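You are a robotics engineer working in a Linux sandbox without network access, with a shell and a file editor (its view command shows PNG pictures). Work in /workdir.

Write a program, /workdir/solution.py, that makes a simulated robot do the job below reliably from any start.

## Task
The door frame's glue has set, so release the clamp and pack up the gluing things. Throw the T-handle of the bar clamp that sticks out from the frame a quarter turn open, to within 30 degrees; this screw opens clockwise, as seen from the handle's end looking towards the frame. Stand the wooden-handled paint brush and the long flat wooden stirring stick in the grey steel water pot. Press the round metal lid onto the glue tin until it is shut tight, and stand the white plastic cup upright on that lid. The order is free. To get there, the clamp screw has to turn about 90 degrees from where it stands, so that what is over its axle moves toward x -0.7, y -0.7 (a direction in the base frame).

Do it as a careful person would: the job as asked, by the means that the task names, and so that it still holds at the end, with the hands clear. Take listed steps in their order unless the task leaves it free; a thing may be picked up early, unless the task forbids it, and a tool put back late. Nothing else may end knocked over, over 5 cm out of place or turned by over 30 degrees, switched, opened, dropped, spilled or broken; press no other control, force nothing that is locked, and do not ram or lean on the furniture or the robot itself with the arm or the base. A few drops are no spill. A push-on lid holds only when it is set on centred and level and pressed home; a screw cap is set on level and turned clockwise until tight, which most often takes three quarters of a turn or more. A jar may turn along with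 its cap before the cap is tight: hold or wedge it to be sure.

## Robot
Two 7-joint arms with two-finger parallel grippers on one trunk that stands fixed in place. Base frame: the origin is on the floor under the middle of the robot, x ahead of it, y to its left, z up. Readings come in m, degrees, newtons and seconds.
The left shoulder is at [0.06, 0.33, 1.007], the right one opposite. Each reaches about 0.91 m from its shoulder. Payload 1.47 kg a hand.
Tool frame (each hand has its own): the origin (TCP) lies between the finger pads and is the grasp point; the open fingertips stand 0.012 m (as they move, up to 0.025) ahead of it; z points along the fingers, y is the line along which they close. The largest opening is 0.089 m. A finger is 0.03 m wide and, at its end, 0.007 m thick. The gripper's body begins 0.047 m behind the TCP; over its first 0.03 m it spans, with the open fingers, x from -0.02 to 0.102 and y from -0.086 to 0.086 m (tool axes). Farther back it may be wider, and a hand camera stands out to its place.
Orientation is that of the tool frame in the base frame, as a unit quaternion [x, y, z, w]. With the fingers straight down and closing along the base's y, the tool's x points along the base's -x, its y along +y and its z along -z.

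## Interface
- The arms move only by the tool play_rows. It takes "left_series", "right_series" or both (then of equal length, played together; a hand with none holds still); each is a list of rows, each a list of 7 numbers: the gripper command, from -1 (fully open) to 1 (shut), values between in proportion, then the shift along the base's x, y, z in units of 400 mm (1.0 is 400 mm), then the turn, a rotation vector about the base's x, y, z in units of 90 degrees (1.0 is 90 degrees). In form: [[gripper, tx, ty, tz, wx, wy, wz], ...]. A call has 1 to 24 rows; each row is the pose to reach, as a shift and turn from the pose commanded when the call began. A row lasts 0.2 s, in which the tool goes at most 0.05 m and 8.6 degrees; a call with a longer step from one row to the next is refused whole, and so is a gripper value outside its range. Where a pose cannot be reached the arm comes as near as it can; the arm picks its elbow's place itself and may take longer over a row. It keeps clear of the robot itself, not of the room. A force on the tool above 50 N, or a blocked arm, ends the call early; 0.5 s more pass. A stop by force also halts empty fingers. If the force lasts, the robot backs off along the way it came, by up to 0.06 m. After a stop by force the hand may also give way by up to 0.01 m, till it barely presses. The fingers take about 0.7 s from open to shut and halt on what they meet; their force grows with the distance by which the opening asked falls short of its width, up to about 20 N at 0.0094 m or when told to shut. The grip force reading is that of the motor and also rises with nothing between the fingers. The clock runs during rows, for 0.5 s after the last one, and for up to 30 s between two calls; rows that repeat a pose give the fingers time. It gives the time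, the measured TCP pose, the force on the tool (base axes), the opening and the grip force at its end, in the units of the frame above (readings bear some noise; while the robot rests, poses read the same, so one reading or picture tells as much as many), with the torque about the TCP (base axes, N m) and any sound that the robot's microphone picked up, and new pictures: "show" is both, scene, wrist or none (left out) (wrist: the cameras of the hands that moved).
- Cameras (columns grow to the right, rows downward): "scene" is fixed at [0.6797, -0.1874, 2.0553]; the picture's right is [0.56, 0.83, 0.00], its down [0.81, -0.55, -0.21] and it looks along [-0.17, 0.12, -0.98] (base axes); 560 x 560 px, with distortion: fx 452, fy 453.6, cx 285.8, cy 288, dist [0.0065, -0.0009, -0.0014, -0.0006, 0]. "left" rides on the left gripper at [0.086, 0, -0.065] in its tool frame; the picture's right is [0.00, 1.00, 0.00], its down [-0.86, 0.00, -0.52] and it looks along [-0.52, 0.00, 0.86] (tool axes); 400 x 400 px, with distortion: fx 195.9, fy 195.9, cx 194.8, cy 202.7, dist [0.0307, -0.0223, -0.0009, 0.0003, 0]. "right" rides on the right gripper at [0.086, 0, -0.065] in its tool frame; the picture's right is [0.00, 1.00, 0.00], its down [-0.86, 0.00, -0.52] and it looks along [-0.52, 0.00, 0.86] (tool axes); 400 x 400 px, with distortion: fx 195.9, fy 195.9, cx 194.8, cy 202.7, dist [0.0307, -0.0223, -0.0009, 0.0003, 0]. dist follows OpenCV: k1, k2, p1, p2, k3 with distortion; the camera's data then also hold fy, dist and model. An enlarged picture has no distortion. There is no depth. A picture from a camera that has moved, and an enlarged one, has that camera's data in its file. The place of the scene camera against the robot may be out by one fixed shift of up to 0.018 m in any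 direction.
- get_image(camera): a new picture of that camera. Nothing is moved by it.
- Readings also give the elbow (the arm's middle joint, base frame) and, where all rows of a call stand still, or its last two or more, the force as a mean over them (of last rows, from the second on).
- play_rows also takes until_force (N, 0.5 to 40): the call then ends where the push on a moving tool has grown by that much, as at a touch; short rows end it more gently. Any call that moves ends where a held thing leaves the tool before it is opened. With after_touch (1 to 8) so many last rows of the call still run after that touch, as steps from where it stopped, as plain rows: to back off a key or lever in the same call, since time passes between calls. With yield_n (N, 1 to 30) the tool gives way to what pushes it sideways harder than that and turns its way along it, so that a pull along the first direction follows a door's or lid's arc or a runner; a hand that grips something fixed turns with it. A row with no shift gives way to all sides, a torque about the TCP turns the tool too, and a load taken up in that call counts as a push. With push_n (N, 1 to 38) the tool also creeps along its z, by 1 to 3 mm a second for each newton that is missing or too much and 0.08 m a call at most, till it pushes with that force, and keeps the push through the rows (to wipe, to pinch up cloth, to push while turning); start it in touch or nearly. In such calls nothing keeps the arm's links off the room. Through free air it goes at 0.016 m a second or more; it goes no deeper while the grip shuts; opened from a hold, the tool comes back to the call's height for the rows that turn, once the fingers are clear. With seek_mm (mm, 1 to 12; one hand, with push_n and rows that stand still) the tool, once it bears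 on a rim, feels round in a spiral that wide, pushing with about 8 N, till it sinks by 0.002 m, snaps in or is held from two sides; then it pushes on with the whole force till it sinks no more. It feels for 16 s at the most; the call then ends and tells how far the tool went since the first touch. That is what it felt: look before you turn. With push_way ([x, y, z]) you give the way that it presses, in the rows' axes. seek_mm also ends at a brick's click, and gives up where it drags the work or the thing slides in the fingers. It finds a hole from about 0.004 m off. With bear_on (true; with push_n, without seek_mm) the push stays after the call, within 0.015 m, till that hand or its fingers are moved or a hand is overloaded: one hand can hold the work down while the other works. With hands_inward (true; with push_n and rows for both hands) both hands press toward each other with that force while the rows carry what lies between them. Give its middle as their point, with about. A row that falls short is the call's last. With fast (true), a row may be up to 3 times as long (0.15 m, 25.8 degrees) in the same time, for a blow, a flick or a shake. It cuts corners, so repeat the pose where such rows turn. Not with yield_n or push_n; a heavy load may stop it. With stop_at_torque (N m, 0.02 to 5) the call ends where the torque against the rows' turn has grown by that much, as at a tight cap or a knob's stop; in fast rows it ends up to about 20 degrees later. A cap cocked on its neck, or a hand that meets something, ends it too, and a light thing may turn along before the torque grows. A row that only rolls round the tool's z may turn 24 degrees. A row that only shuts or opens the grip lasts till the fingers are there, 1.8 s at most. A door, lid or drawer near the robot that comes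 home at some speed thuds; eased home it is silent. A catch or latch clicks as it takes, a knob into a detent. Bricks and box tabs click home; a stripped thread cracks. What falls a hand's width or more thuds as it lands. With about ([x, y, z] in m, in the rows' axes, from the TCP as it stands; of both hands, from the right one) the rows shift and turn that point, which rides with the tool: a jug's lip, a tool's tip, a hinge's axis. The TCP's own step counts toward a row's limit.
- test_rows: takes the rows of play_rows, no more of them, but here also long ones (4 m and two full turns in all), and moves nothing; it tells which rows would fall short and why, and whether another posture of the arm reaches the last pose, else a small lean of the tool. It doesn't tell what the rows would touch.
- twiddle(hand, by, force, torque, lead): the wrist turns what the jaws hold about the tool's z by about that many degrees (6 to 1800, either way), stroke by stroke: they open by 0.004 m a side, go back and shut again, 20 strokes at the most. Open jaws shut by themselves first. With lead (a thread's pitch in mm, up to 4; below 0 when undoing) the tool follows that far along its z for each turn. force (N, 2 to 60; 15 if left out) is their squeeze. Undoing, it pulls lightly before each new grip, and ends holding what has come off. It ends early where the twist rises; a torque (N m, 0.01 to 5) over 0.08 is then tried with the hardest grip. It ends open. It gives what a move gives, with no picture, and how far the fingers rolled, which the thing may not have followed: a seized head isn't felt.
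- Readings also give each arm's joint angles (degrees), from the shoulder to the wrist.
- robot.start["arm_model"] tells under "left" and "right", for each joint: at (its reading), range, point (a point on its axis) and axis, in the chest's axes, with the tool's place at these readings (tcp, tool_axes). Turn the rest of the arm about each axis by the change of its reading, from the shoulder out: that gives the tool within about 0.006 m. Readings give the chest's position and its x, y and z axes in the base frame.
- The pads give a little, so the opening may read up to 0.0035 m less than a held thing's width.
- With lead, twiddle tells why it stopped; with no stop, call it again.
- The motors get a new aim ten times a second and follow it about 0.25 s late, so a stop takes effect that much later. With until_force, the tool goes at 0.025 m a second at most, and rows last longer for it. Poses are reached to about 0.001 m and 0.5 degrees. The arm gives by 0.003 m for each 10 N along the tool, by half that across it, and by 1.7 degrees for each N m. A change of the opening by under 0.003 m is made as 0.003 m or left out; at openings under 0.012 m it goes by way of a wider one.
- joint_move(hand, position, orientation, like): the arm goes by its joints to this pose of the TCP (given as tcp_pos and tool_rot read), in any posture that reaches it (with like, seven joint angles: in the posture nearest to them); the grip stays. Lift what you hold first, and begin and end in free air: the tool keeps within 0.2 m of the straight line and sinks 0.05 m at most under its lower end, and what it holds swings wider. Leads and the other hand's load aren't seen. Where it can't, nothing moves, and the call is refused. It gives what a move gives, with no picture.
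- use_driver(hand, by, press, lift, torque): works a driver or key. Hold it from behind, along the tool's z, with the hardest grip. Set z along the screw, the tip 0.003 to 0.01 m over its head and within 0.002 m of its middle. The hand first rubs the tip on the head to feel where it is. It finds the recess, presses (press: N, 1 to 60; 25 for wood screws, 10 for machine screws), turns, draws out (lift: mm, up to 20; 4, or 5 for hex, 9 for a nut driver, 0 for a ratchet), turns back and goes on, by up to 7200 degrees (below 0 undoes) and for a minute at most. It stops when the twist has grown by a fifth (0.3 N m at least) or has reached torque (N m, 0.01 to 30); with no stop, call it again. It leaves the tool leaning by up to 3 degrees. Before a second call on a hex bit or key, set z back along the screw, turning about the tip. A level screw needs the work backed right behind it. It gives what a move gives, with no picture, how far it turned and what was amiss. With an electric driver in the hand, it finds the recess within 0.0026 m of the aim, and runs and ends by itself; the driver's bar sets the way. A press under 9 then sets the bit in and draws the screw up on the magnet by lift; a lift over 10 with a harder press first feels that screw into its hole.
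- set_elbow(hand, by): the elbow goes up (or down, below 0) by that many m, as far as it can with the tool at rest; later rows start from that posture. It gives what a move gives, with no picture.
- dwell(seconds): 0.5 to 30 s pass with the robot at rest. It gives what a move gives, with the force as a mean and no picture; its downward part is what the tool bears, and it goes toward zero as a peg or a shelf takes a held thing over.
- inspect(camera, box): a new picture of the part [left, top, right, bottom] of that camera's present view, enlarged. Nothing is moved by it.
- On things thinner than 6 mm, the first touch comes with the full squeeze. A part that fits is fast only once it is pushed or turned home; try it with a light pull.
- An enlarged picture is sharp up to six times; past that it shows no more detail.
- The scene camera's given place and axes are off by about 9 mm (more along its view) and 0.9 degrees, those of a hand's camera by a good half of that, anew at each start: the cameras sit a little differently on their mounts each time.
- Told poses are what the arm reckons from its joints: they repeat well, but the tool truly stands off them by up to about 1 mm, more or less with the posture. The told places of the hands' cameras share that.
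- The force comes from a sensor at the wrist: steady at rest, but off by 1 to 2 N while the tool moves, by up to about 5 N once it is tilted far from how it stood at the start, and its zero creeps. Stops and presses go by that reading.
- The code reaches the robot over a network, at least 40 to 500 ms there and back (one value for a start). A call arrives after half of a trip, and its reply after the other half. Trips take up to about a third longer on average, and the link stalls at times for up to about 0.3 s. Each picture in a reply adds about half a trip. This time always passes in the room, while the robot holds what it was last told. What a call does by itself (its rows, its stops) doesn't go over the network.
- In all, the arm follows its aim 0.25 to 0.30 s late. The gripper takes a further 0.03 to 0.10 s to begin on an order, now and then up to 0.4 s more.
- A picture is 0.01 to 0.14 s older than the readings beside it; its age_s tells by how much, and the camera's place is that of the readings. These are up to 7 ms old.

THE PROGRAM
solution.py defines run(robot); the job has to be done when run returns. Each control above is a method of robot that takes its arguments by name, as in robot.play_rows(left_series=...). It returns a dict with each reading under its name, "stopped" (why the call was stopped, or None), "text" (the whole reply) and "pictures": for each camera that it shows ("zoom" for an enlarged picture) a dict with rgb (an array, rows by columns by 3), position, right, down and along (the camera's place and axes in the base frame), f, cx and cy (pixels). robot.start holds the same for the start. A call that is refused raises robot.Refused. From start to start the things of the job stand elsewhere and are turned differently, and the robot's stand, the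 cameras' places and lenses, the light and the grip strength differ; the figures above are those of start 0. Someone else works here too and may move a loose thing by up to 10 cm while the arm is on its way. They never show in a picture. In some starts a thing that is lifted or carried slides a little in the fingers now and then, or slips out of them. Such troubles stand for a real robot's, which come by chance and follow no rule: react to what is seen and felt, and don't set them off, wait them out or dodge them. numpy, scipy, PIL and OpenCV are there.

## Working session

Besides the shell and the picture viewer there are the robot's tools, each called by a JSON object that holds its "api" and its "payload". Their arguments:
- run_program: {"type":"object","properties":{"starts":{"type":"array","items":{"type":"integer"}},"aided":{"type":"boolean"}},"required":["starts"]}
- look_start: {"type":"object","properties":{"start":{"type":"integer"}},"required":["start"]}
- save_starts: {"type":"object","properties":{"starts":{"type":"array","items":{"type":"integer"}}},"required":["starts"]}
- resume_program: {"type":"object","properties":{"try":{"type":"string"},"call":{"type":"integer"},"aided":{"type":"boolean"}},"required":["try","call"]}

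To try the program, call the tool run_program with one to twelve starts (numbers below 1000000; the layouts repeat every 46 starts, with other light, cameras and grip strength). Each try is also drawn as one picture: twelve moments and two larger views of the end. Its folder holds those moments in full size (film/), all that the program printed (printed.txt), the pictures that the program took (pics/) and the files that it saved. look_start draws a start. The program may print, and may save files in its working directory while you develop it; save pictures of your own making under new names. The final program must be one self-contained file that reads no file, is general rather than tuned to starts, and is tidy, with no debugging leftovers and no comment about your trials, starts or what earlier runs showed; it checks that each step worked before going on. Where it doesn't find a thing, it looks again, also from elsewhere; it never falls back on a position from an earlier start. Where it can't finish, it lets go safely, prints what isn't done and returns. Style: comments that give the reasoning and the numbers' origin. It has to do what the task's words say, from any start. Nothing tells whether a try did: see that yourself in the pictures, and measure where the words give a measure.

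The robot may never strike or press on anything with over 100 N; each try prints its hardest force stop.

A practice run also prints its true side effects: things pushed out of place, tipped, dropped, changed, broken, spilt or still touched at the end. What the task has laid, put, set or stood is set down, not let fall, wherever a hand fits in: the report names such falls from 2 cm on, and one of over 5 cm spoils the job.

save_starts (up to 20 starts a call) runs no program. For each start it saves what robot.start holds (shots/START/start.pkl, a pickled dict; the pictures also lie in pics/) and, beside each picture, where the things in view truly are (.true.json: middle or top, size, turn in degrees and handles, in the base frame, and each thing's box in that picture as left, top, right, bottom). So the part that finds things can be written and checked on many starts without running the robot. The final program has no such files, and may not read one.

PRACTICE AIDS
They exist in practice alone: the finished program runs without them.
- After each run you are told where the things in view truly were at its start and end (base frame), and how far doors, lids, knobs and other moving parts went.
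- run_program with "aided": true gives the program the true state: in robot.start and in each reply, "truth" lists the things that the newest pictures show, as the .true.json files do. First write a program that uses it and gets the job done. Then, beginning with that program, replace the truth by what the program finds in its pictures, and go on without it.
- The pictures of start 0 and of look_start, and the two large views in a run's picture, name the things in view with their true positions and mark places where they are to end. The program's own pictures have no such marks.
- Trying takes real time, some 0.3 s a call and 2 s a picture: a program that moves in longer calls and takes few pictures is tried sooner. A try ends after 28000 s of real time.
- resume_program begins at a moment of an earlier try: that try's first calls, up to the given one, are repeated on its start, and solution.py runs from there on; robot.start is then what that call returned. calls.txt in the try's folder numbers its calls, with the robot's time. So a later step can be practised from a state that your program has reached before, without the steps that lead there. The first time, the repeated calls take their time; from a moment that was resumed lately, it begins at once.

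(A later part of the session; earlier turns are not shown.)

```bash
cd /workdir && sed -n 1,500p src/e_job.py
```

```text
# ------------------------------------------------------------------------------------ the job

PARK = np.array([-110.0, -35.0, 0.0, 115.0, 0.0, 100.0, 0.0])    # folded high, out to its own side
AZIMUTHS = range(0, 360, 20)
# What is looked at, how the hand is turned from pointing straight out, and from how far.
CALIBRATION_VIEWS = (("pot", 90, 0.22), ("tin", -90, 0.22), ("cup", 0, 0.24), ("tin", 90, 0.3), ("lid", 0, 0.3))
DRAG_OPENING = 0.02     # two fingertips side by side keep what they drag from spinning
OVERHANG = 0.030        # of the lid over the frame's edge: a good bite, its middle still 25 mm in
AWKWARD, HOPELESS = 4.5, 9.0    # costs of a grasp: a gap of millimetres and a joint near its limit; no way
CUP_GRIP = 0.071        # 5 mm under the rim's width: the thin cup gives and is held with about 8 N
CUP_HOLD = 0.006        # it is held this far under its rim
FROM_BASE = 120.0       # a hand tilted so far from the cup's axis only gets at its middle, 5 mm narrower
TRIES = 12              # for each step; a thing may slip out of the fingers several times running


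@dataclass
class Rod:
    """The brush or the stick.  Its own frame: x toward the end that goes down, z out of its face."""
    half_length: float
    half_width: float
    thickness: float
    grips: tuple        # where it may be held to go into the pot: how far along x, and its width there
    balanced: tuple     # the same where it may be held from either side, to be laid down elsewhere
    thinnest: float     # the least opening at which the fingers can be holding it
    either_end: bool    # whether it may stand on either end

    def lying(self, thing):
        """Its own frame when it lies on the bench."""
        return pose(at_height(thing.place, BENCH + self.thickness / 2), turn(thing.azimuth * UP))

    def line(self, thing):
        """Points on the bench under its middle line."""
        return at_height(thing.place, BENCH) + np.outer(np.linspace(-1, 1, 13), self.half_length * thing.along)


# Taken by its handle from the bristles' side, the brush would swing out of the fingers by its own
# weight.  So to be turned round it is held by its ferrule.
RODS = {"brush": Rod(0.111, 0.026, 0.017, ((-0.06, 0.028), (-0.045, 0.024)), ((0.033, 0.051),), 0.015, False),
        "stick": Rod(0.151, 0.0105, 0.008, ((-0.07, 0.02), (-0.035, 0.02), (-0.105, 0.02), (0.0, 0.02)),
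                     (), 0.005, True)}
STEPS = {"handle": "open the clamp", "lid": "press the lid onto the tin", "cup": "stand the cup on the lid",
         "brush": "stand the brush in the pot", "stick": "stand the stick in the pot"}


def fingertips_at(point, azimuth, tilt, opening):
    """The tool's pose at which the fingertips just touch a level face at this point."""
    tool = hand_pose(point, azimuth, tilt)
    corner = (FINGER_HALF - 0.001) * abs(np.sin(np.radians(tilt)))      # the tips' edges are bevelled
    return shifted(backed(tool, tip_ahead(opening)), corner * UP)


def cup_grasp(cup, azimuth, tilt, roll):
    """The tool's pose to hold the cup however it lies, from the angles that the hand would have if it stood.

    The hand stops 8 mm short of the axis, so that the lower finger clears the bench when it is rolled.
    """
    tipped = {"": 0.0, "fallen": 90.0 - CUP_SLOPE, "upturned": 180.0}[cup.state]
    middle = cup.place - (cup.state != "fallen") * CUP_HEIGHT / 2 * UP
    own = pose(middle, turn(cup.azimuth * UP) @ turn([0, tipped, 0]))
    return backed(own @ hand_pose((tilt < FROM_BASE) * (CUP_HEIGHT / 2 - CUP_HOLD) * UP, azimuth, tilt, roll), 0.008)


def opening_for(styles):
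    """How wide the fingers come down around a rod for any of these grasps: 11 mm clear on each side."""
    return max(width for _, _, width, _ in styles) + 0.022


def rod_grasp(rod, thing, end, grip, width, pitch):
    """The tool's pose to take a lying rod at, and the rod's own frame.

    The fingers point toward one end (1 or -1) by pitch, and the camera is on that end's side.  If
    that end goes down, the hand is above its grip once the rod is upright, and keeps the foot in view.
    """
    azimuth = thing.azimuth + 180.0 * (end < 0)
    frame = rod.lying(replace(thing, azimuth=azimuth) if rod.either_end else thing)
    # Tilted, the fingers cover the rod best about 9 mm behind the middle of their tips.
    point = at_height(thing.place, BENCH) + grip * frame[:3, 0] + 0.009 * min(pitch / 30, 1) * flat(azimuth)
    return fingertips_at(point, azimuth, pitch, width), frame


def rod_balls(rod, held):
    """Balls that cover a rod, in the tool frame; held is the rod's pose in that frame."""
    radius = max(rod.thickness / 2, 0.008)
    side = max(rod.half_width - radius, 0.0)
    points = np.unique([[x, y * side * (x > 0), 0.0] for y in (-1, 1)
                        for x in np.linspace(radius - rod.half_length, rod.half_length - radius, 9)], axis=0)
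    return np.column_stack([apply(held, points), np.full(len(points), radius)])


class Job:
    """The steps of the job, and what is known of the room and of how far the work has got."""

    def __init__(self, robot):
        self.arms = [Arm(robot, "right"), Arm(robot, "left")]
        self.eyes = Eyes(robot, self.arms)
        self.things = self.eyes.things
        self.clutter, self.hidden_clutter = [], []      # as the scene camera sees it, and where that is blind
        self.done, self.unseen = set(), set()
        self.scene = None           # the last survey's picture
        self.before = {}            # for each rod that has left its place, the picture from before that
        self.begun, self.failed = [], []        # first poses of the ways begun in this step, and of failed ones
        self.pot_side = None        # azimuth from the pot to the hand that stood the first rod in it
        # A refused picture or a fit that breaks down is mended like any trouble, by a new look.
        self.mishaps = Trouble, robot.Refused, ValueError

    # -------------------------------------------------------------------- the room and planning

    def thing_solid(self, name):
        """The room that a thing takes up, as it lies or as its step has left it."""
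        thing, done = self.things[name], name in self.done
        if name == "handle":        # while it is unsure how the bar stands, both ways count
            return Solid(thing.place, AXLE + 0.012 + BAR_HALF, 0.012, thing.azimuth, (0.01, BAR_HALF * (not done)))
        if name in RODS and done:       # it leans somewhere over the pot
            return Solid(self.things["pot"].place - 0.02 * thing.along, POT_FLOOR + 2 * RODS[name].half_length, 0.035,
                         thing.azimuth, (0.02, 0.0) if name == "brush" else (0.09, 0.06))
        if name in RODS:
            halves = RODS[name].half_length, RODS[name].half_width
            return Solid(thing.place, thing.place[2], 0.0, thing.azimuth, halves)
        if thing.state == "fallen":     # the cup, which is as long as it is wide; its rim is 43 mm over its middle
            return Solid(thing.place, thing.place[2] + 0.043, 0.0, thing.azimuth, (CUP_RADIUS, CUP_RADIUS))
        radius = {"tin": TIN_RADIUS, "lid": LID_RADIUS, "cup": CUP_RADIUS, "pot": POT_RADIUS}[name]
        return Solid(thing.place, thing.place[2], radius)

    def solids(self, arm, without=()):
        """What this arm has to keep clear of, while the other one is parked."""
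        other = self.arms[1 - self.arms.index(arm)]
        solids = {"plate": Solid(np.array([0.01, 0.0]), 0.745, halves=(0.14, 0.42)),
                  "mast": Solid(np.array([-0.05, 0.0]), 2.0, 0.05),
                  "other arm": Solid(other.chain.shoulder, 1.4, 0.16)}
        if other.parked:
            solids["other hand"] = Solid((other.chain.shoulder + other.place) / 2, 1.5, 0.25)
        if "frame" not in self.things:      # nothing seen yet: stay over all that a bench may hold
            return {**solids, "bench": Solid(np.zeros(2), 1.0, halves=(2.0, 2.0))}
        solids.update(bench_solids(self.things["frame"]))
        solids.update({f"clutter {count}": solid for count, solid in enumerate(self.clutter + self.hidden_clutter)})
        solids.update({name: self.thing_solid(name) for name in self.things if name != "frame"})
        return {name: solid for name, solid in solids.items() if name not in without}

    def park(self, arm):
        """Fold the arm out of the other one's way and out of the scene camera's view of the things."""
        if not arm.parked:
            arm.travel(PARK, self.solids(arm))
            arm.parked = True

    def rate(self, ways, opening, touched=(), without=(), arm=None):
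        """The ways that can be gone, best first.  Calling in the other arm costs a little."""
        rated = []
        for each in ([arm] if arm else self.arms) if ways else ():
            extra = 0.0 if each is self.arms[0] else 1.5
            rated += [replace(way, cost=way.cost + extra)
                      for way in rate_ways(each, ways, self.solids(each, without), opening, touched)]
        return sorted(rated, key=lambda way: way.cost)

    def begin(self, ways, opening, touched=(), without=(), arm=None):
        """Take an arm to the first pose of the best way that the robot agrees to, and return it."""
        def cost(way):      # to come again from within 0.1 m and about 25 degrees of a failure costs more
            return way.cost + sum(np.abs((way.poses[0] - each) * [1, 1, 1, 4]).max() < 0.4 for each in self.failed)

        refusal = "no way within reach"
        for way in sorted(self.rate(ways, opening, touched, without, arm), key=cost)[:6]:
            arm = way.arm
            self.park(self.arms[1 - self.arms.index(arm)])
            if opening != arm.opening:
                arm.grip(opening)
            try:
                arm.travel(way.posture, self.solids(arm, without if arm.taken else ()), way.poses[0])
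            except NoRoute as trouble:
                refusal = str(trouble)
                continue
            if arm.can_go(way.poses[1:]):
                self.begun.append(way.poses[0])
                return way
        raise NoRoute(refusal)

    def approach(self, name, make_way, choices, opening, touched=(), without=(), arm=None):
        """Bring a hand to a way's second pose, close by a thing that two looks in a row show at rest.

        make_way(thing, *choice) lays a way out.  It is laid out again after each look; if the
        thing is no longer about where the plan had it, the planning begins again.
        """
        choices = list(choices)
        for _ in range(4):
            planned = self.things[name]
            ways = [replace(make_way(planned, *choice), note=choice) for choice in choices]
            way = self.begin(ways, opening, touched, without, arm)
            for looks in range(5):
                last, thing = self.things[name], self.eyes.look(way.arm, name)
                if apart(thing.place, planned.place) > 0.02 or abs(wrap(thing.azimuth - planned.azimuth)) > 8:
                    break
                way = replace(way, poses=make_way(thing, *way.note).poses)
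                way.arm.move(way.poses[1])
                if looks and apart(thing.place, last.place) < 0.004:
                    return way
            way.arm.move(way.poses[0])
        raise Trouble(f"the {name} does not stay in one place")

    # ------------------------------------------------------------------------------ looking round

    def view(self, target, azimuths=AZIMUTHS, distance=0.28):
        """A picture from a hand's camera over the target, as steep as can be; None if out of reach."""
        arm, target, ways = self.arms[0], at_height(target, TIN_TOP), []
        for azimuth, lean in product(azimuths, (-30, -15, 0, 15, 30)):
            sight = hand_pose(target, azimuth, lean)[:3, 2]
            axes = hand_pose(target, azimuth, lean + CAMERA_LEAN)[:3, :3]
            ways.append(Way([pose(target - distance * sight - axes @ CAMERA_PLACE, axes)], (lean / 20) ** 2))
        try:
            self.begin(ways, FULL_OPEN, arm=arm)
        except NoRoute:
            return None
        return self.eyes.picture(arm)

    def locate(self, name, scene):
        """Find a thing in the scene picture, or else with a hand's camera from several places."""
        def seen_in(picture):
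            on_tin = name in self.things and name != "tin" and self.things[name].place[2] > TIN_TOP
            return picture and (on_tin and self.eyes.follow(name, picture) or self.eyes.find(name, picture))

        centre, reach = self.eyes.region(name)
        targets = [self.things[name].place] if name in self.things else []
        targets += [centre] + [centre + 0.45 * reach * flat(azimuth) for azimuth in (0, 90, 180, 270)]
        if seen_in(scene) or any(seen_in(self.view(target)) for target in targets):
            return True
        self.unseen.add(name)
        return False

    def survey(self):
        """With the arms out of the way, see where everything is and whether what was done still holds."""
        for arm in self.arms:
            self.park(arm)
        scene, things = self.eyes.picture(), self.things
        self.scene, self.unseen = scene, set()
        for name in ("frame", "handle"):
            if name not in things and not self.locate(name, scene) and name == "frame":
                raise Trouble("the door frame is not to be seen")
        # What stands on top hides what is under it, and has gone along if the tin was moved.
        for name, under in (("cup", ("lid", "tin")), ("lid", ("tin",)), ("tin", ())):
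            last = things.get(name)
            if self.locate(name, scene) and under and things[name].place[2] > TIN_TOP:
                if last and last.place[2] > TIN_TOP and apart(things[name].place, last.place) > 0.02:
                    for each in under:
                        things[each] = Thing(things[each].place + at_height(things[name].place - last.place, 0.0))
                break
            if name not in self.unseen:
                self.done.discard(name)
        if self.done & set(RODS):       # they hide part of its rim, so it may go unnoticed where it was
            self.eyes.find("pot", scene)
        else:
            self.locate("pot", scene)
        for name in RODS:
            stands = name in self.before and "pot" in things and self.eyes.stands(name, self.before[name], scene)
            if not (stands and name in self.done) and self.locate(name, scene):
                self.done.discard(name)
            elif stands:        # it may also have slipped out of the fingers into the pot
                self.done.add(name)
                self.unseen.discard(name)
            if name not in self.done:       # else the other rod, once in the pot, could pass for it
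                self.before.pop(name, None)
        self.clutter = self.clutter_in(scene)

    def clutter_in(self, picture):
        frame = bench_solids(self.things["frame"])
        known = [self.thing_solid(name) for name in self.things if name != "frame"]
        return self.eyes.clutter(picture, known + [frame["stile"], frame["rail"]])

    def calibrate(self):
        """Look at the round things from several sides and heights, to learn how the cameras really sit.

        These views also show the clutter that lies where the scene camera is blind.
        """
        arm, views = self.arms[0], []
        names = [name for name in ("lid", "tin", "cup", "pot") if name in self.things]
        for name, side, distance in CALIBRATION_VIEWS:
            if name in names:
                target = self.things[name].place
                azimuths = bearing(target - arm.chain.shoulder) + side + np.array([0, -20, 20])
                picture = self.view(target, azimuths, distance)
                if picture:
                    views.append(picture)
                    for each in names:
                        self.eyes.follow(each, picture, 0.06)
        self.eyes.calibrate()
        # The last view shows the frame's corner from close by, where the lid will be slid over its edge.
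        close = self.eyes.follow("frame", self.eyes.picture(arm), 0.06)
        self.park(arm)
        for name in ("handle",) if close else ("frame", "handle"):
            self.eyes.find(name, self.eyes.picture())
        self.survey()
        for picture in views:
            picture.set_right(self.eyes.mounts[arm.side])
            self.hidden_clutter += [solid for solid in self.clutter_in(picture)
                                    if np.isnan(self.scene.tones_at(solid.centre[None, None])).any()]

    # ---------------------------------------------------------------------- touching and holding

    def land(self, arm, goal, slack, force=2.0):
        """Lower the hand till it touches, which should be at the goal; returns how much higher it was."""
        if arm.place[2] > goal[2, 3] + slack + 0.006:
            arm.move(shifted(goal, (slack + 0.004) * UP), step=0.02)
        if not arm.feel(shifted(goal, -slack * UP), force):
            raise Trouble("the hand met nothing where it should have touched")
        high = arm.place[2] - goal[2, 3]
        if high > slack:
            raise Trouble("the hand touched something too early")
        return high

    def lift(self, arm, height, opening):
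        """Lift what has been gripped, noting how to put it back should the rest go wrong."""
        arm.taken = way = Way([shifted(arm.pose, height * UP), arm.pose], note=opening, posture=arm.posture)
        arm.move(way.poses[0], step=0.01)
        way.posture = arm.posture
        if not arm.holds():
            raise Trouble("it slipped out of the fingers")

    def rise(self, arm, name):
        """Raise a lifted thing straight up, unless the arm is too stretched for that or a tall thing is close by."""
        exits = [Way([arm.pose, shifted(arm.pose, 0.07 * UP + aside)], 10 * np.linalg.norm(aside), arm.load)
                 for aside in [np.zeros(3)] + [0.03 * flat(azimuth) for azimuth in range(0, 360, 45)]]
        exits = rate_ways(arm, exits, self.solids(arm, (name,)), arm.width, posture=arm.posture) or exits
        arm.move(exits[0].poses[1], step=0.02)

    def drag(self, name, strokes, azimuths):
        """Slide a flat thing along with the fingertips, by the cheapest stroke that can be made.

        strokes(thing) lists them: where to touch down, the shift, how much deeper than the first
        touch to go, and the cost.  The hand's azimuths count from the thing's own.
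        """
        def make_way(thing, number, azimuth, tilt):
            (point, shift, depth, cost), azimuth = strokes(thing)[number], thing.azimuth + azimuth
            if depth > 0 and tilt:      # tilted fingers press with the corners on the hand's side
                point = point + 0.013 * np.cos(np.radians(tilt)) * flat(azimuth)
            start = fingertips_at(point, azimuth, tilt, DRAG_OPENING)
            lifted = shifted(start, shift + 0.035 * UP)
            return Way([shifted(backed(start, 0.09), 0.02 * UP), shifted(start, 0.035 * UP), start,
                        shifted(start, shift), lifted, backed(lifted, 0.07)], cost + (tilt / 30) ** 2)

        choices = product(range(len(strokes(self.things[name]))), azimuths, (0, 15, 30, 45, 55))
        way = self.approach(name, make_way, choices, DRAG_OPENING,
                            (name, "bench") + ("stile", "rail", "tin") * (name == "lid"))
        arm, thing = way.arm, self.things[name]
        _, shift, depth, _ = strokes(thing)[way.note[0]]
        start = shifted(way.poses[2], (self.land(arm, way.poses[2], 0.005) - depth) * UP)
        arm.push(start, shifted(start, shift), step=0.006)
        arm.move(*way.poses[4:])
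        top = BENCH + THICKNESS[name] if thing.state else thing.place[2]
        self.things[name] = Thing(at_height(thing.place + shift, top), thing.azimuth)
        self.eyes.look(arm, name)

    # -------------------------------------------------------------------------------- the clamp

    def open_clamp(self):
        """Push one end of the T-handle down and round with the shut fingers; about 2 N turn it.

        The handle's azimuth points along the screw to the frame.  Seen that way the screw opens
        clockwise, so the end on the right has to go down.  The hand leans to that side, the more so
        the farther the bar has turned, which keeps it clear of the end that rises.
        """
        def on_bar(handle, angle, lean, aside, roll, gap=0.0):
            tilt = lean + (50.0 - lean) * angle / 90.0
            spoke = turn(angle * handle.along) @ -handle.across
            face = np.cross(spoke, handle.along)
            corner = 0.007 * abs(np.sin(np.radians(tilt - angle)))      # a fingertip is 7 mm thick
            point = handle.place + 0.062 * spoke + (BAR_RADIUS + corner + gap) * face
            tool = hand_pose(point, handle.azimuth + 90, tilt, roll) @ pose(np.zeros(3), turn([0, aside, 0]))
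            return backed(tool, tip_ahead(0.0))

        def make_way(handle, *style):
            arc = [on_bar(handle, angle, *style) for angle in (0, 30, 60, 90)]
            away = shifted(arc[-1], -0.03 * handle.across)
            return Way([on_bar(handle, 0, *style, 0.13), on_bar(handle, 0, *style, 0.06), *arc,
                        away, shifted(away, 0.17 * UP)], abs(style[1]) / 25)

        styles = product((10, 30), (0, -15, 15, -30, 30), (90, -90))
        way = self.begin([replace(make_way(self.things["handle"], *style), note=style) for style in styles],
                         0.0, without=("handle",))
        arm = way.arm
        for pushes in range(4):
            angle = self.eyes.bar_angle(arm)
            handle = self.things["handle"]
            if abs(angle - 90) < 20:        # the angle is seen to within 10 degrees, and 30 are allowed
                return
            if not -25 < angle < 90 or pushes == 3:
                break
            # The bar may be a little higher than it looks, and the fingers have to start above it.
            angle -= 10
            arm.move(on_bar(handle, angle, *way.note, 0.03))
            arm.push(*(on_bar(handle, each, *way.note) for each in np.linspace(angle, 91, 10)))
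            arm.move(*make_way(handle, *way.note).poses[-2:])
        raise Trouble(f"the clamp's handle stands at {angle:.0f} degrees")

    # ---------------------------------------------------------------------------------- the lid

    def overhang(self, lid):
        """How far the lid lies out over the edge of the frame, or of the bench if it is down there."""
        frame = self.things["frame"]
        edge = 0.0 if lid.place[2] > FRAME else BENCH_MARGIN
        return (lid.place - frame.place) @ frame.across + LID_RADIUS - edge

    def slide_lid_out(self):
        """The lid is too wide for the jaws and too flat to lift: slide it out over the frame's edge."""
        frame = self.things["frame"]

        def strokes(lid):
            along = (lid.place - frame.place) @ frame.along
            wanted = np.clip(along, 0.05, 0.085) if lid.place[2] > FRAME else min(along, -0.09)
            shift = (OVERHANG - self.overhang(lid)) * frame.across + (wanted - along) * frame.along
            # Pressed a little behind its middle it cannot tip over the edge; it creeps back by 8 %.
            return [(lid.place - 0.008 * frame.across, 1.08 * shift, 0.0012, 0.0)]

        for _ in range(4):
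            if abs(self.overhang(self.things["lid"]) - OVERHANG) < 0.006:
                return
            self.drag("lid", strokes, AZIMUTHS)
        raise Trouble("the lid does not slide to the edge")

    def carry_lid(self):
        """Pinch the overhanging part with level fingers and lay the lid on the tin's rim."""
        frame, lid, tin = (self.things[name] for name in ("frame", "lid", "tin"))
        inside = LID_RADIUS - self.overhang(lid)     # from the lid's middle to the edge under it
        ways = []
        for skew, roll, swing in product((0, -10, 10, -20, 20, -30, 30), (90, -90), range(-120, 121, 20)):
            azimuth = frame.azimuth - 90 + skew
            # The lower finger stops 3 mm short of the frame's side, and later 4 mm outside the tin.
            reach = (inside + 0.003 + FINGER_HALF * abs(np.sin(np.radians(skew)))) / np.cos(np.radians(skew))
            pinch = hand_pose(lid.place - LID_THICK / 2 * UP, azimuth, 90, roll)
            pinch = backed(pinch, reach + tip_ahead(0.024))
            laid = hand_pose(tin.place + LID_THICK / 2 * UP, azimuth + swing, 90, roll)
            laid = backed(laid, TIN_RADIUS + 0.004 + tip_ahead(0.018))
            over = shifted(laid, 0.03 * UP)
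            ways.append(Way([shifted(backed(pinch, 0.05), 0.11 * UP), backed(pinch, 0.05), pinch,
                             shifted(pinch, (over[2, 3] - pinch[2, 3]) * UP), over, laid, backed(laid, 0.045),
                             shifted(backed(laid, 0.045), 0.08 * UP)],
                            (skew / 20) ** 2 + abs(swing) / 90, note=reach))
        way = self.begin(ways, 0.024, touched=("stile", "bench", "tin"), without=("lid",))
        arm, pinch, laid = way.arm, way.poses[2], way.poses[5]
        if self.eyes.moved("lid") or self.eyes.moved("tin"):
            raise Trouble("the lid or the tin has been moved")
        arm.move(way.poses[1], backed(pinch, 0.035))
        if arm.feel(pinch, 3.0):
            if apart(arm.place, pinch[:3, 3]) > 0.006:
                raise Trouble("the fingers ran into something beside the lid")
            arm.move(backed(arm.pose, 0.002))
        arm.grip(0.0)
        if not 0.004 < arm.width < 0.012:
            raise Trouble("the fingers missed the lid")
        self.lift(arm, 0.015, 0.024)
        arm.move(*way.poses[3:5], step=0.025)
        self.land(arm, laid, 0.008, 1.5)
        arm.taken = None
        arm.grip(0.018)
        middle = backed(arm.pose, -way.note - tip_ahead(0.024))[:3, 3]
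        self.things["lid"] = Thing(at_height(middle, TIN_TOP + LID_THICK))
        arm.move(backed(arm.pose, 0.045), step=0.01)
        arm.move(way.poses[7])

    def seat_lid(self):
        """Slide the lid over the rim till its plug drops into the opening, which centres it."""
        tin = self.things["tin"]

        def strokes(lid):
            # Pressed behind its middle it stays level.  Once it has dropped in, the fingers slip on.
            toward = unit(at_height(tin.place - lid.place, 0.0))
            return [(lid.place - 0.01 * toward, (1.08 * apart(tin.place, lid.place) + 0.003) * toward, 0.0015, 0.0)]

        for _ in range(4):
            if apart(self.things["lid"].place, tin.place) < 0.004:      # the two are seen to within 2 mm each
                return
            self.drag("lid", strokes, AZIMUTHS)

    def bear_down(self, arm, rest):
        """Press harder and harder from the force at rest; tells whether something was heard to snap home."""
        for _ in range(24):
            # The arm gives sideways as it presses; going with that force keeps the tin from tipping.
            # It gives 0.3 mm a newton, so each step of 2.5 mm adds 8 N at the most.
            arm.push(shifted(arm.aim, 0.0003 * at_height(arm.force - rest, 0.0) - 0.0025 * UP))
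            if "snap" in arm.text or "click" in arm.text:
                return True
            if (arm.force - rest)[2] > 44.0:        # a push fit takes 45 N at the most
                break
        return False

    def press_lid(self):
        """Press the middle of the lid till it snaps home; tells whether it is shut.

        If it does not snap it may be cocked, with one side of its plug on the rim.  It is then
        rubbed round in a small circle, so that the plug drops in, and pressed again.
        """
        def make_way(lid, azimuth):
            touch = fingertips_at(at_height(lid.place, LID_SHUT), azimuth, 0, DRAG_OPENING)
            return Way([shifted(touch, 0.09 * UP), shifted(touch, 0.03 * UP), touch, shifted(touch, -0.005 * UP)])
        way = self.approach("lid", make_way, product(AZIMUTHS), DRAG_OPENING, touched=("lid", "tin"))
        arm, touch = way.arm, way.poses[2]
        rest = arm.force
        for radius in (0.0, 0.004, 0.007):
            high = self.land(arm, touch, 0.006)
            if radius:
                middle = shifted(touch, (high - 0.0015) * UP)
                arm.push(middle, *(shifted(middle, radius * flat(azimuth)) for azimuth in range(0, 361, 30)), middle)
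            snapped = self.bear_down(arm, rest)
```

```bash
cd /workdir && sed -n 500,973p src/e_job.py
```

```text
            snapped = self.bear_down(arm, rest)
            arm.push(shifted(touch, 0.007 * UP))
            if snapped:
                break
        arm.move(way.poses[0])
        # Cocked or on the rim it stands 2 to 3 mm high; lying low and bearing all that, it was shut already.
        return snapped or high < 0.0008

    def shut_tin(self):
        """Bring the lid onto the tin unless it lies there, centre it and press it home."""
        if self.things["lid"].place[2] < TIN_TOP:
            self.slide_lid_out()
            self.carry_lid()
        self.seat_lid()
        if not self.press_lid():
            raise Trouble("the lid did not snap home")
        self.things["lid"] = Thing(at_height(self.things["lid"].place, LID_SHUT))

    # ---------------------------------------------------------------------------------- the cup

    def pick_cup(self, arm, grasp, opening):
        """Take the cup lightly, and lift it a little."""
        if arm.feel(grasp, 2.5):
            raise Trouble("a finger met the cup's rim")
        arm.grip(opening)
        if not arm.holds() or arm.width > 0.08:
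            raise Trouble("the fingers missed the cup")
        self.lift(arm, 0.03, FULL_OPEN)
        if self.eyes.moved("lid"):
            self.things["tin"] = Thing(at_height(self.things["lid"].place, TIN_TOP))
            raise Trouble("the tin has been moved")

    def carry_cup_level(self):
        """Carry a standing cup straight to over the lid.

        Gives the rest of the way with the cup's goal as its note, or None if there is no such way.
        """
        def make_way(cup, azimuth, tilt, swing):
            grasp = hand_pose(cup.place - CUP_HOLD * UP, azimuth, tilt)
            placed = hand_pose(goal.place - CUP_HOLD * UP, azimuth + swing, tilt)
            over, lifted = shifted(placed, 0.025 * UP), shifted(grasp, 0.03 * UP)
            # A stretched arm cannot lift straight up, so a far cup comes nearer as it rises.
            share = 1.0 - 0.2 / max(apart(cup.place, goal.place), 0.2)
            high = shifted(grasp, (over - grasp)[:3, 3] * [share, share, 1.0])
            return Way([backed(grasp, 0.13), backed(grasp, 0.07), grasp, lifted, high, over, placed,
                        backed(placed, 0.08), shifted(backed(placed, 0.1), 0.03 * UP)],
                       ((tilt - 35) / 20) ** 2 + abs(swing) / 120)

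        goal = Thing(self.things["lid"].place + CUP_HEIGHT * UP)
        try:
            way = self.approach("cup", make_way, product(AZIMUTHS, (20, 35, 45, 55, 62), range(-120, 121, 30)),
                                FULL_OPEN, touched=("cup",))
        except NoRoute:
            return None
        self.pick_cup(way.arm, way.poses[2], CUP_GRIP)
        way.arm.move(*way.poses[4:6], step=0.025)
        return replace(way, poses=way.poses[5:], note=goal)

    def spots_for_cup(self):
        """Where the cup could lie on its side in plain view, with room and easy to take, and the costs."""
        arm, frame = self.arms[0], self.things["frame"]
        grid = level_grid(self.eyes.region("cup")[0], np.arange(-0.3, 0.31, 0.03)).reshape(-1, 1, 3)
        grid = grid[self.on_bench(grid + 0.1 * frame.across) & np.isfinite(self.scene.tones_at(grid)).all((1, 2)), 0]
        # An open finger is 0.07 m from the axis; 0.55 m from the shoulder the hand can be turned most freely.
        room = np.min([solid.distance(grid) for solid in self.solids(arm, ("cup", "bench")).values()], 0)
        costs = 60 * np.maximum(0.1 - room, 0) + [10 * abs(apart(place, arm.chain.shoulder) - 0.55) for place in grid]
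        return [(costs[number], Thing(grid[number] + CUP_AXIS * UP, azimuth, "fallen"))
                for number in np.argsort(costs)[:8] for azimuth in range(0, 360, 45)]

    def carry_cup_turning(self):
        """Take a cup that has tipped over or is hard to get at, and turn it upright over the lid.

        If it can only be taken so that it cannot be stood up, it goes to a spot where it will lie
        handier.  Gives the rest of the way, with the cup's goal as its note.
        """
        def ways_down(goals, *style):
            held = np.linalg.inv(cup_grasp(Thing(np.zeros(3)), 0, *style))
            load = np.column_stack([apply(held, np.outer([-0.02, -0.05], UP)), [0.043, 0.037]])
            return [Way([shifted(placed, 0.055 * UP), placed, backed(placed, 0.08),
                         shifted(backed(placed, 0.1), 0.03 * UP)], cost, load, goal)
                    for cost, goal in goals for placed in [cup_grasp(goal, 0, *style)]]

        def make_way(cup, azimuth, *style):
            grasp = cup_grasp(cup, azimuth, *style)
            lean = np.degrees(np.arccos(-grasp[2, 2].clip(-1, 1)))
            return Way([backed(grasp, 0.13), backed(grasp, 0.07), grasp, shifted(grasp, 0.03 * UP)],
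                       styles[style][0] + (lean / 30) ** 2 + (4 * grasp[2, 1]) ** 2)

        arm, styles, touched = self.arms[0], {}, ("lid", "tin", "bench")
        on_lid = [(0.0, Thing(self.things["lid"].place + CUP_HEIGHT * UP, azimuth)) for azimuth in AZIMUTHS]
        on_bench = [(8.0 + cost, spot) for cost, spot in self.spots_for_cup()]
        for tilt, roll in product(range(10, 146, 15), (0, 180)):
            ways = ways_down(on_lid * (tilt < FROM_BASE) + on_bench, tilt, roll)
            for best in self.rate(ways, FULL_OPEN, touched, ("cup",), arm)[:1]:
                styles[tilt, roll] = best.cost, ways
        azimuths = range(-30, 31, 10) if self.things["cup"].state == "fallen" else AZIMUTHS
        way = self.approach("cup", make_way, [(azimuth, *style) for azimuth in azimuths for style in styles],
                            FULL_OPEN, without=("cup",), arm=arm)
        self.pick_cup(arm, way.poses[2], CUP_GRIP - 0.005 * (way.note[1] >= FROM_BASE))
        ways = styles[way.note[1:]][1]
        arm.load = ways[0].load
        self.rise(arm, "cup")
        return self.begin(ways, arm.opening, touched, ("cup",), arm)

    def stack_cup(self):
        """Set the cup down by feel on the middle of the lid."""
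        def on_lid(cup):
            return cup.place[2] > TIN_TOP and not cup.state and apart(cup.place, self.things["lid"].place) < 0.02

        if on_lid(self.things["cup"]):
            return
        way = None if self.things["cup"].state else self.carry_cup_level()
        way = way or self.carry_cup_turning()
        arm = way.arm
        self.land(arm, way.poses[1], 0.012, 1.5)
        arm.taken, arm.load = None, NO_LOAD
        arm.grip(FULL_OPEN)
        self.things["cup"] = way.note
        arm.move(backed(arm.pose, 0.08), step=0.02)
        if not on_lid(self.eyes.look(arm, "cup")):
            raise Trouble("the cup does not yet stand on the middle of the lid")
        arm.move(way.poses[3])

    # -------------------------------------------------------------------------- brush and stick

    def ways_into_pot(self, name, held, nudge=0.0):
        """Ways to stand the held rod in the pot, with the hand on any side and nudged toward that side.

        The first rod is leant away from the hand.  That leaves a gap for the second one, whose
        middle is 12 mm to the hand's side at the rim, and 20 mm at the floor.
        """
        rod, pot, ways = RODS[name], self.things["pot"], []
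        sides = AZIMUTHS if self.pot_side is None else self.pot_side + np.arange(-30, 31, 15)
        for side in sides:
            toward = flat(side)

            def tool_at(height, lean, aside=0.0):
                foot = at_height(pot.place, height) + (aside + nudge) * toward
                if self.pot_side is not None:
                    foot += (0.02 - 0.09 * (height - POT_FLOOR)) * flat(self.pot_side)
                axes = turn(-lean * np.cross(UP, toward)) @ np.column_stack([-UP, np.cross(toward, -UP), toward])
                return pose(foot - rod.half_length * axes[:, 0], axes) @ np.linalg.inv(held)
            leant = tool_at(POT_FLOOR + 0.002, 6.0)
            away = shifted(backed(leant, 0.05), 0.02 * toward)
            ways.append(Way([tool_at(POT_TOP + 0.055, 0, 0.06), tool_at(POT_TOP + 0.035, 0), tool_at(POT_FLOOR, 0),
                             leant, away, shifted(away, 0.04 * toward + 0.03 * UP)],
                            0.0 if self.pot_side is None else abs(side - self.pot_side) / 40,
                            rod_balls(rod, held), side))
        return ways

    def ways_onto_bench(self, name, held, spots):
        """Ways to lay the held rod down at any of the spots, each of which comes with its cost."""
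        rod, ways = RODS[name], []
        for cost, spot in spots:
            laid = rod.lying(spot) @ np.linalg.inv(held)
            ways.append(Way([shifted(laid, 0.11 * UP), laid, shifted(laid, 0.07 * UP)], cost, rod_balls(rod, held)))
        return ways

    def rod_styles(self, name, spots=None):
        """The grasps (end, place on the rod, width, pitch) in which it can be stood in the pot, and their costs.

        With spots given, the grasps in which it can be laid down at one of them.
        """
        rod, styles = RODS[name], {}
        grips = [(1, rank, grip) for rank, grip in enumerate(rod.grips)]
        grips += [(end, 0, grip) for end in (1, -1) for grip in rod.balanced if spots]
        for (end, rank, grip), pitch in product(grips, (55, 45, 30, 15, 0) if spots else (45, 30, 15, 0)):
            style = end, *grip, pitch
            grasp, frame = rod_grasp(rod, self.things[name], *style)
            held = np.linalg.inv(grasp) @ frame
            ways = self.ways_onto_bench(name, held, spots) if spots else self.ways_into_pot(name, held)
            touched = ("bench",) if spots else ("pot", "bench", "brush")
            for best in self.rate(ways, opening_for([style]), touched, (name,), self.arms[0])[:1]:
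                for each in (1, -1) if rod.either_end else (end,):
                    styles[(each, *grip, pitch)] = best.cost + 0.5 * rank + ((pitch - 30) / 30) ** 2
        if not styles and not spots:
            raise NoRoute(f"no way to stand the {name} in the pot")
        return styles

    def way_to_rod(self, name, thing, style, cost):
        grasp = rod_grasp(RODS[name], thing, *style)[0]
        inward = unit(at_height(self.arms[0].chain.shoulder - thing.place, 0.0))
        return Way([shifted(grasp, 0.11 * UP + 0.03 * inward), shifted(grasp, 0.04 * UP), grasp], cost)

    def strains(self, name, styles, things):
        """For each way that the rod might lie, what its best grasp would cost over an easy one."""
        easy, result = min(styles.values()), np.full(len(things), HOPELESS)
        ways = [replace(self.way_to_rod(name, thing, style, cost - easy), note=number)
                for number, thing in enumerate(things) for style, cost in styles.items()]
        for way in reversed(self.rate(ways, opening_for(styles), ("bench",), (name,), self.arms[0])):
            result[way.note] = way.cost
        return result

    def gaps(self, name, lines, without=()):
        """How far the rod would be from each other thing, if it lay on each of these lines."""
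        solids = self.solids(self.arms[0], (name, "bench", *without)).values()
        return np.array([solid.distance(lines).min(-1) for solid in solids]) - RODS[name].half_width

    def on_bench(self, lines):
        """Whether all of a line lies safely inside the bench's front edge."""
        frame = self.things["frame"]
        return ((lines - frame.place) @ frame.across).max(-1) < -0.01

    def free_spots(self, name, styles):
        """Where the rod could lie in plain view with room around it and be easy to take, and the costs."""
        thing, shoulder = self.things[name], self.arms[0].chain.shoulder
        grid = level_grid(self.eyes.region(name)[0], np.arange(-0.3, 0.31, 0.05)).reshape(-1, 3)
        # Between 0.35 and 0.7 m from the shoulder the hand can be turned most freely.
        spots = [Thing(at_height(place, thing.place[2]), azimuth) for place in grid
                 if 0.35 < apart(place, shoulder) < 0.7 for azimuth in range(0, 360, 30)]
        lines = np.array([RODS[name].line(spot) for spot in spots])
        gaps = self.gaps(name, lines).min(0)
        free = (gaps > 0.02) & self.on_bench(lines) & np.isfinite(self.scene.tones_at(lines)).all((1, 2))
        costs = 20 * np.maximum(0.07 - gaps, 0) + [3 * apart(spot.place, thing.place) for spot in spots]
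        numbers = sorted(np.flatnonzero(free), key=lambda number: costs[number])[:150]
        strains = self.strains(name, styles, [spots[number] for number in numbers])
        return sorted(((costs[number] + strain, spots[number]) for number, strain in zip(numbers, strains)
                       if strain < AWKWARD - 1), key=lambda each: each[0])[:30]

    def lay_rod_anew(self, name, styles, spots):
        """Take the rod in one of these grasps, and lay it down at one of the spots."""
        arm, (held, _) = self.arms[0], self.pick_rod(name, styles)
        way = self.begin(self.ways_onto_bench(name, held, spots), arm.opening, ("bench",), (name,), arm)
        arm.move(shifted(way.poses[1], 0.025 * UP), step=0.02)
        arm.feel(shifted(way.poses[1], -0.006 * UP), 3.0)
        arm.taken, arm.load = None, NO_LOAD
        arm.grip(opening_for(styles))
        arm.move(way.poses[2], step=0.02)
        self.survey()

    def drag_rod(self, name, styles, strain):
        """Drag the rod to where it is easier to take than with this strain; tells whether there was a way."""
        rod, thing, shoulder, options = RODS[name], self.things[name], self.arms[0].chain.shoulder, []
        shifts = [length * flat(azimuth) for azimuth, length in product(range(0, 360, 30), (0.05, 0.1))]
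        moved = [replace(thing, place=thing.place + shift) for shift in shifts]
        for shift, then in zip(shifts, self.strains(name, styles, moved)):
            swept = rod.line(thing) + np.linspace(0, 1, 9)[:, None, None] * shift
            gaps, firm = self.gaps(name, swept), self.gaps(name, swept, RODS)     # the other rod may give way
            if firm.min() > min(0.015, firm[:, 0].min() - 0.002) and self.on_bench(swept[-1]):
                nearer = apart(thing.place, shoulder) - apart(thing.place + shift, shoulder)
                # A pushed rod may also turn, which swings its ends by up to 5 cm.
                closing = (gaps[:, 0].clip(max=0.05) - gaps.min(1)).max()
                options.append((then + 5 * np.linalg.norm(shift) - 8 * nearer + 40 * max(closing, 0.0), shift))
        options = sorted((each for each in options if each[0] < strain), key=lambda each: each[0])[:12]

        def presses(seen, places):
            if apart(seen.place, thing.place) > 0.02:
                raise Trouble(f"the {name} has been moved")
            return [(seen.place + along * seen.along, shift, 0.002, cost + 4.0)
                    for (cost, shift), along in product(options, places)]

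        def at_middle(seen):
            # Sweeping it squarely from behind is surest.  Where there is no room for that, it is pressed on.
            result = presses(seen, [0.0])
            for cost, shift in options:
                side = np.sign(shift @ thing.across) * thing.across
                if unit(shift) @ side > 0.45:
                    behind = at_height(seen.place, BENCH) - (rod.half_width + FINGER_HALF + 0.005) * side
                    result.append((behind, shift + 0.007 * side, -0.002, cost + 4.0 * (1 - unit(shift) @ side)))
            return result

        def at_ends(seen):      # all that can be reached of a rod that lies very far out
            return presses(seen, (0.03 - rod.half_length, rod.half_length - 0.03))

        # With the fingertips side by side along the rod, it does not spin.  Turned by 45 degrees from
        # that they still bear on the stick, and the brush is wide enough for any direction.
        for strokes, skew in ((at_middle, 15), (at_ends, 45)):
            with suppress(NoRoute):
                self.drag(name, strokes, [azimuth for azimuth in range(-180, 180, 15)
                                          if name == "brush" or abs(abs(azimuth) - 90) <= skew])
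                return True
        return False

    def lay_brush_flat(self):
        """Nudge a brush that stands on its narrow side over, toward the side that has more room.

        The fingertips pass 33 mm over the bench at the ferrule; the brush tips after 11 mm, and
        comes to lie about 34 mm aside.  Where they have no room there, bristles or handle will do.
        """
        places = ((0.03, 0.033, 0.0), (0.085, 0.033, 2.0), (-0.075, 0.014, 5.0))    # along it, height, cost

        def strokes(brush):
            result = []
            for side, (along, height, cost) in product((brush.across, -brush.across), places):
                fallen = RODS["brush"].line(brush) + 0.034 * side
                behind = at_height(brush.place, BENCH) + along * brush.along - (FINGER_HALF + 0.016) * side
                cost += 100 * max(0.03 - self.gaps("brush", fallen).min(), 0.0) + 5 * (not self.on_bench(fallen))
                result.append((behind, 0.034 * side, -height, cost))
            return result
        self.drag("brush", strokes, range(0, 360, 15))

    def lay_stick_flat(self, arm):
        """Roll the hand that has gripped the stick on its edge, and let go; tells whether there was a way.

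        From 21 degrees on the stick sinks onto its face.  A mere nudge would slide it along upright.
        """
        stick, ways = self.things["stick"], []
        pivot = at_height(backed(arm.pose, -tip_ahead(arm.width))[:3, 3], BENCH)
        for angle in (40, -40, 30, -30):
            # Opened to 20 mm, the lower finger's back is 17 mm from the middle and has to clear the bench.
            rise, axes = 0.017 * abs(np.sin(np.radians(angle))) * UP, turn(angle * stick.along)
            rolled = pose(pivot + rise - axes @ pivot, axes) @ arm.pose
            ways.append(Way([arm.pose, shifted(arm.pose, rise), rolled, backed(rolled, 0.04)], 40 / abs(angle)))
        for way in rate_ways(arm, ways, self.solids(arm, ("stick",)), 0.02, ("bench",), arm.posture)[:1]:
            arm.move(*way.poses[1:3], step=0.01)
            arm.grip(0.02)
            arm.move(way.poses[3], step=0.005)
            return True
        return False

    def ready_rod(self, name):
        """See to a rod that lies too far out, the wrong way round or too close to other things.

        Gives the grasps in which it can be stood in the pot.
        """
        if name == "brush" and self.things[name].state:
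            self.lay_brush_flat()
        styles = self.rod_styles(name)
        for _ in range(4):
            lying = [self.things[name]]
            strain = self.strains(name, styles, lying)[0]
            if strain < AWKWARD:
                break
            spots = self.free_spots(name, styles)
            others = spots and self.rod_styles(name, spots)
            if others and self.strains(name, others, lying)[0] < strain - 1:
                self.lay_rod_anew(name, others, spots)
            elif not self.drag_rod(name, others or styles, strain):
                break
        return styles

    def pick_rod(self, name, styles):
        """Pick the rod up in one of these grasps; gives its pose in the hand, and the grasp's end."""
        rod, arm, opening = RODS[name], self.arms[0], opening_for(styles)
        way = self.approach(name, lambda thing, *style: self.way_to_rod(name, thing, style, styles[style]),
                            styles, opening, (name, "bench"), arm=arm)
        # The tips advance as they shut: by 2 mm on a narrow grip, and by so much more on a wide one.
        advance = max(tip_ahead(way.note[2]) - tip_ahead(opening) - 0.002, 0.0)
        self.land(arm, shifted(way.poses[2], -advance * UP), 0.005)
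        arm.move(shifted(arm.pose, (0.0015 + advance) * UP))
        arm.grip(0.0)
        if not rod.thinnest < arm.width < opening - 0.014:
            raise Trouble(f"the fingers missed the {name}")
        held = np.linalg.inv(arm.pose) @ rod_grasp(rod, self.things[name], *way.note)[1]
        held[1, 3] = 0.0        # the fingers have centred it
        if arm.width < 0.013:       # the stick stands on its edge; held so, it barely fits in beside the brush
            if self.lay_stick_flat(arm):
                raise Trouble("the stick stood on its edge and had to be turned over")
            held = shifted(held, 0.006 * held[:3, 2])       # its middle is 6 mm higher
        self.before[name] = self.scene
        self.lift(arm, 0.04, opening)
        arm.load = rod_balls(rod, held)
        self.rise(arm, name)
        return held, way.note[0]

    def stand_in_pot(self, name):
        """Pick the rod up, lower it by feel to the pot's floor, lean it on the rim and let go."""
        if name == "brush" and not {"stick"} & (self.done | self.unseen):
            # Once the brush stands, it may bar the way to a stick that lies far out.
            self.ready_rod("stick")
        rod, arm, (held, end) = RODS[name], self.arms[0], self.pick_rod(name, self.ready_rod(name))
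        # A rod that has pivoted unseen between the pads misses toward the hand, or away from it.
        for nudge in (0.0, -0.009, 0.009, -0.018, 0.0):
            held = self.eyes.in_hand(arm, name, held, end)
            arm.load = rod_balls(rod, held)
            way = self.begin(self.ways_into_pot(name, held), arm.opening, ("pot", "bench", "brush"), (name,), arm)
            if self.eyes.moved("pot"):
                continue
            held = self.eyes.in_hand(arm, name, held, end)
            poses = next(each for each in self.ways_into_pot(name, held, nudge) if each.note == way.note).poses
            arm.move(poses[1], step=0.02)
            arm.feel(shifted(poses[2], -0.035 * UP), 1.5)
            if 0.005 < arm.place[2] - poses[2][2, 3] < 0.06:        # well under the rim: ease the other rod aside
                arm.feel(shifted(poses[2], -0.004 * UP), 3.0)
            high = arm.place[2] - poses[2][2, 3]
            # The bench feels like the pot's floor, so it is seen to that the rod has not been turned aside.
            foot = apply(arm.pose @ self.eyes.in_hand(arm, name, held, end), np.array([[rod.half_length, 0, 0]]))[0]
            inside = apart(foot, self.things["pot"].place) < POT_RADIUS + 0.005 and not self.eyes.moved("pot")
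            # 3 cm short of the floor its foot is still 6 cm deep in the pot; it is wedged by the other rod.
            if inside and high < 0.03:
                break
            arm.move(poses[1], poses[0], step=0.02)
        else:
            raise Trouble(f"the {name} does not go down into the pot")
        arm.feel(shifted(poses[3], (arm.pose - poses[2])[:3, 3]), 1.5)
        arm.taken, arm.load = None, NO_LOAD
        arm.grip(0.045)
        self.done.add(name)
        self.pot_side = way.note if self.pot_side is None else self.pot_side
        self.things[name] = Thing(self.things["pot"].place, way.note)
        arm.move(*poses[4:], step=0.02)

    # ------------------------------------------------------------------------- all of the steps

    def withdraw(self, arm):
        """Draw the hand back from whatever it is at: along the fingers, then up, as far as the arm can."""
        for goal in (backed(arm.pose, 0.05), shifted(backed(arm.pose, 0.06), 0.07 * UP)):
            with suppress(Trouble):
                arm.move(goal, step=0.02)

    def put_back(self, arm):
        """Set what is still in the hand down where it was taken from, and let go."""
        way = arm.taken
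        try:
            arm.grip(arm.opening)       # fingers that have just lost their hold may still be shutting
            if arm.holds():
                if np.abs(arm.pose - way.poses[0]).max() > 0.1:     # it has been carried off or turned
                    with suppress(Trouble):     # a stretched arm rises as far as it can
                        arm.move(shifted(arm.pose, np.clip(1.12 - arm.place[2], 0.0, 0.13) * UP), step=0.02)
                    arm.travel(way.posture, self.solids(arm, RODS), way.poses[0])
                arm.move(way.poses[0], step=0.02)
                arm.feel(shifted(way.poses[1], -0.005 * UP), 2.0)
        except Trouble as trouble:
            print(f"  could not put it back: {trouble}")
        arm.taken, arm.load = None, NO_LOAD
        arm.grip(way.note)

    def let_go(self):
        """Leave the hands empty and clear of whatever they were at."""
        for arm in self.arms:
            if arm.taken:
                self.put_back(arm)
            if not arm.parked:
                if arm.holds():
                    arm.grip(min(arm.width + 0.015, FULL_OPEN))
                self.withdraw(arm)

    def attempt(self, name, *actions):
        """Do the actions; after trouble, tell of it and get the hands clear.  Tells whether all went well."""
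        self.begun = []
        try:
            for action in actions:
                action()
            return True
        except self.mishaps as trouble:
            print(f"{name}: {trouble}")
        self.failed += self.begun[-1:]
        try:
            self.let_go()
        except self.mishaps as trouble:
            print(f"{name}: while drawing back: {trouble}")
        return False

    def work(self):
        """Take the first step that is open and can be done, look the bench over, and so on."""
        steps = {"handle": (self.open_clamp, ()), "lid": (self.shut_tin, ("tin",)), "cup": (self.stack_cup, ("lid",)),
                 "brush": (lambda: self.stand_in_pot("brush"), ("pot",)),
                 "stick": (lambda: self.stand_in_pot("stick"), ("pot",))}
        tries = dict.fromkeys(steps, 0)
        if not any(self.attempt("looking round", self.survey, self.calibrate) for _ in range(3)):
            return
        while True:
            ready = [name for name, (_, needs) in steps.items()
                     if name not in self.done and tries[name] < TRIES and (name != "cup" or "lid" in self.done)
                     and {name, *needs} <= set(self.things) - self.unseen]
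            if not ready:
                return
            name = ready[0]
            tries[name] += 1
            if self.attempt(name, steps[name][0]):
                self.done.add(name)
            if not any(self.attempt("looking round", self.survey) for _ in range(3)):
                return


def run(robot):
    """Do the job, and tell of whatever is left undone."""
    job = Job(robot)
    job.work()
    for name, step in STEPS.items():
        if name not in job.done:
            print(f"Not done: {step}.")
        elif name in job.unseen:
            print(f"Done, but not seen to hold at the end: {step}.")
```

```bash
cd /workdir && cat dev/all.sh; (OMP_NUM_THREADS=1 timeout 560 bash dev/all.sh > /tmp/all_out.txt 2>&1); grep -c " ok " /tmp/fall.txt; grep -v " ok " /tmp/fall.txt | head -10
```

```text
export OMP_NUM_THREADS=1 OPENBLAS_NUM_THREADS=1
(python3 dev/fake.py $(seq 0 2 45) > /tmp/f0.txt &  python3 dev/fake.py $(seq 1 2 45) > /tmp/f1.txt; wait); sort -n /tmp/f0.txt /tmp/f1.txt | sed 's/0\.0\([,)]\)/0\1/g; s/r://g; s/,)/)/g' > /tmp/fall.txt
46
```

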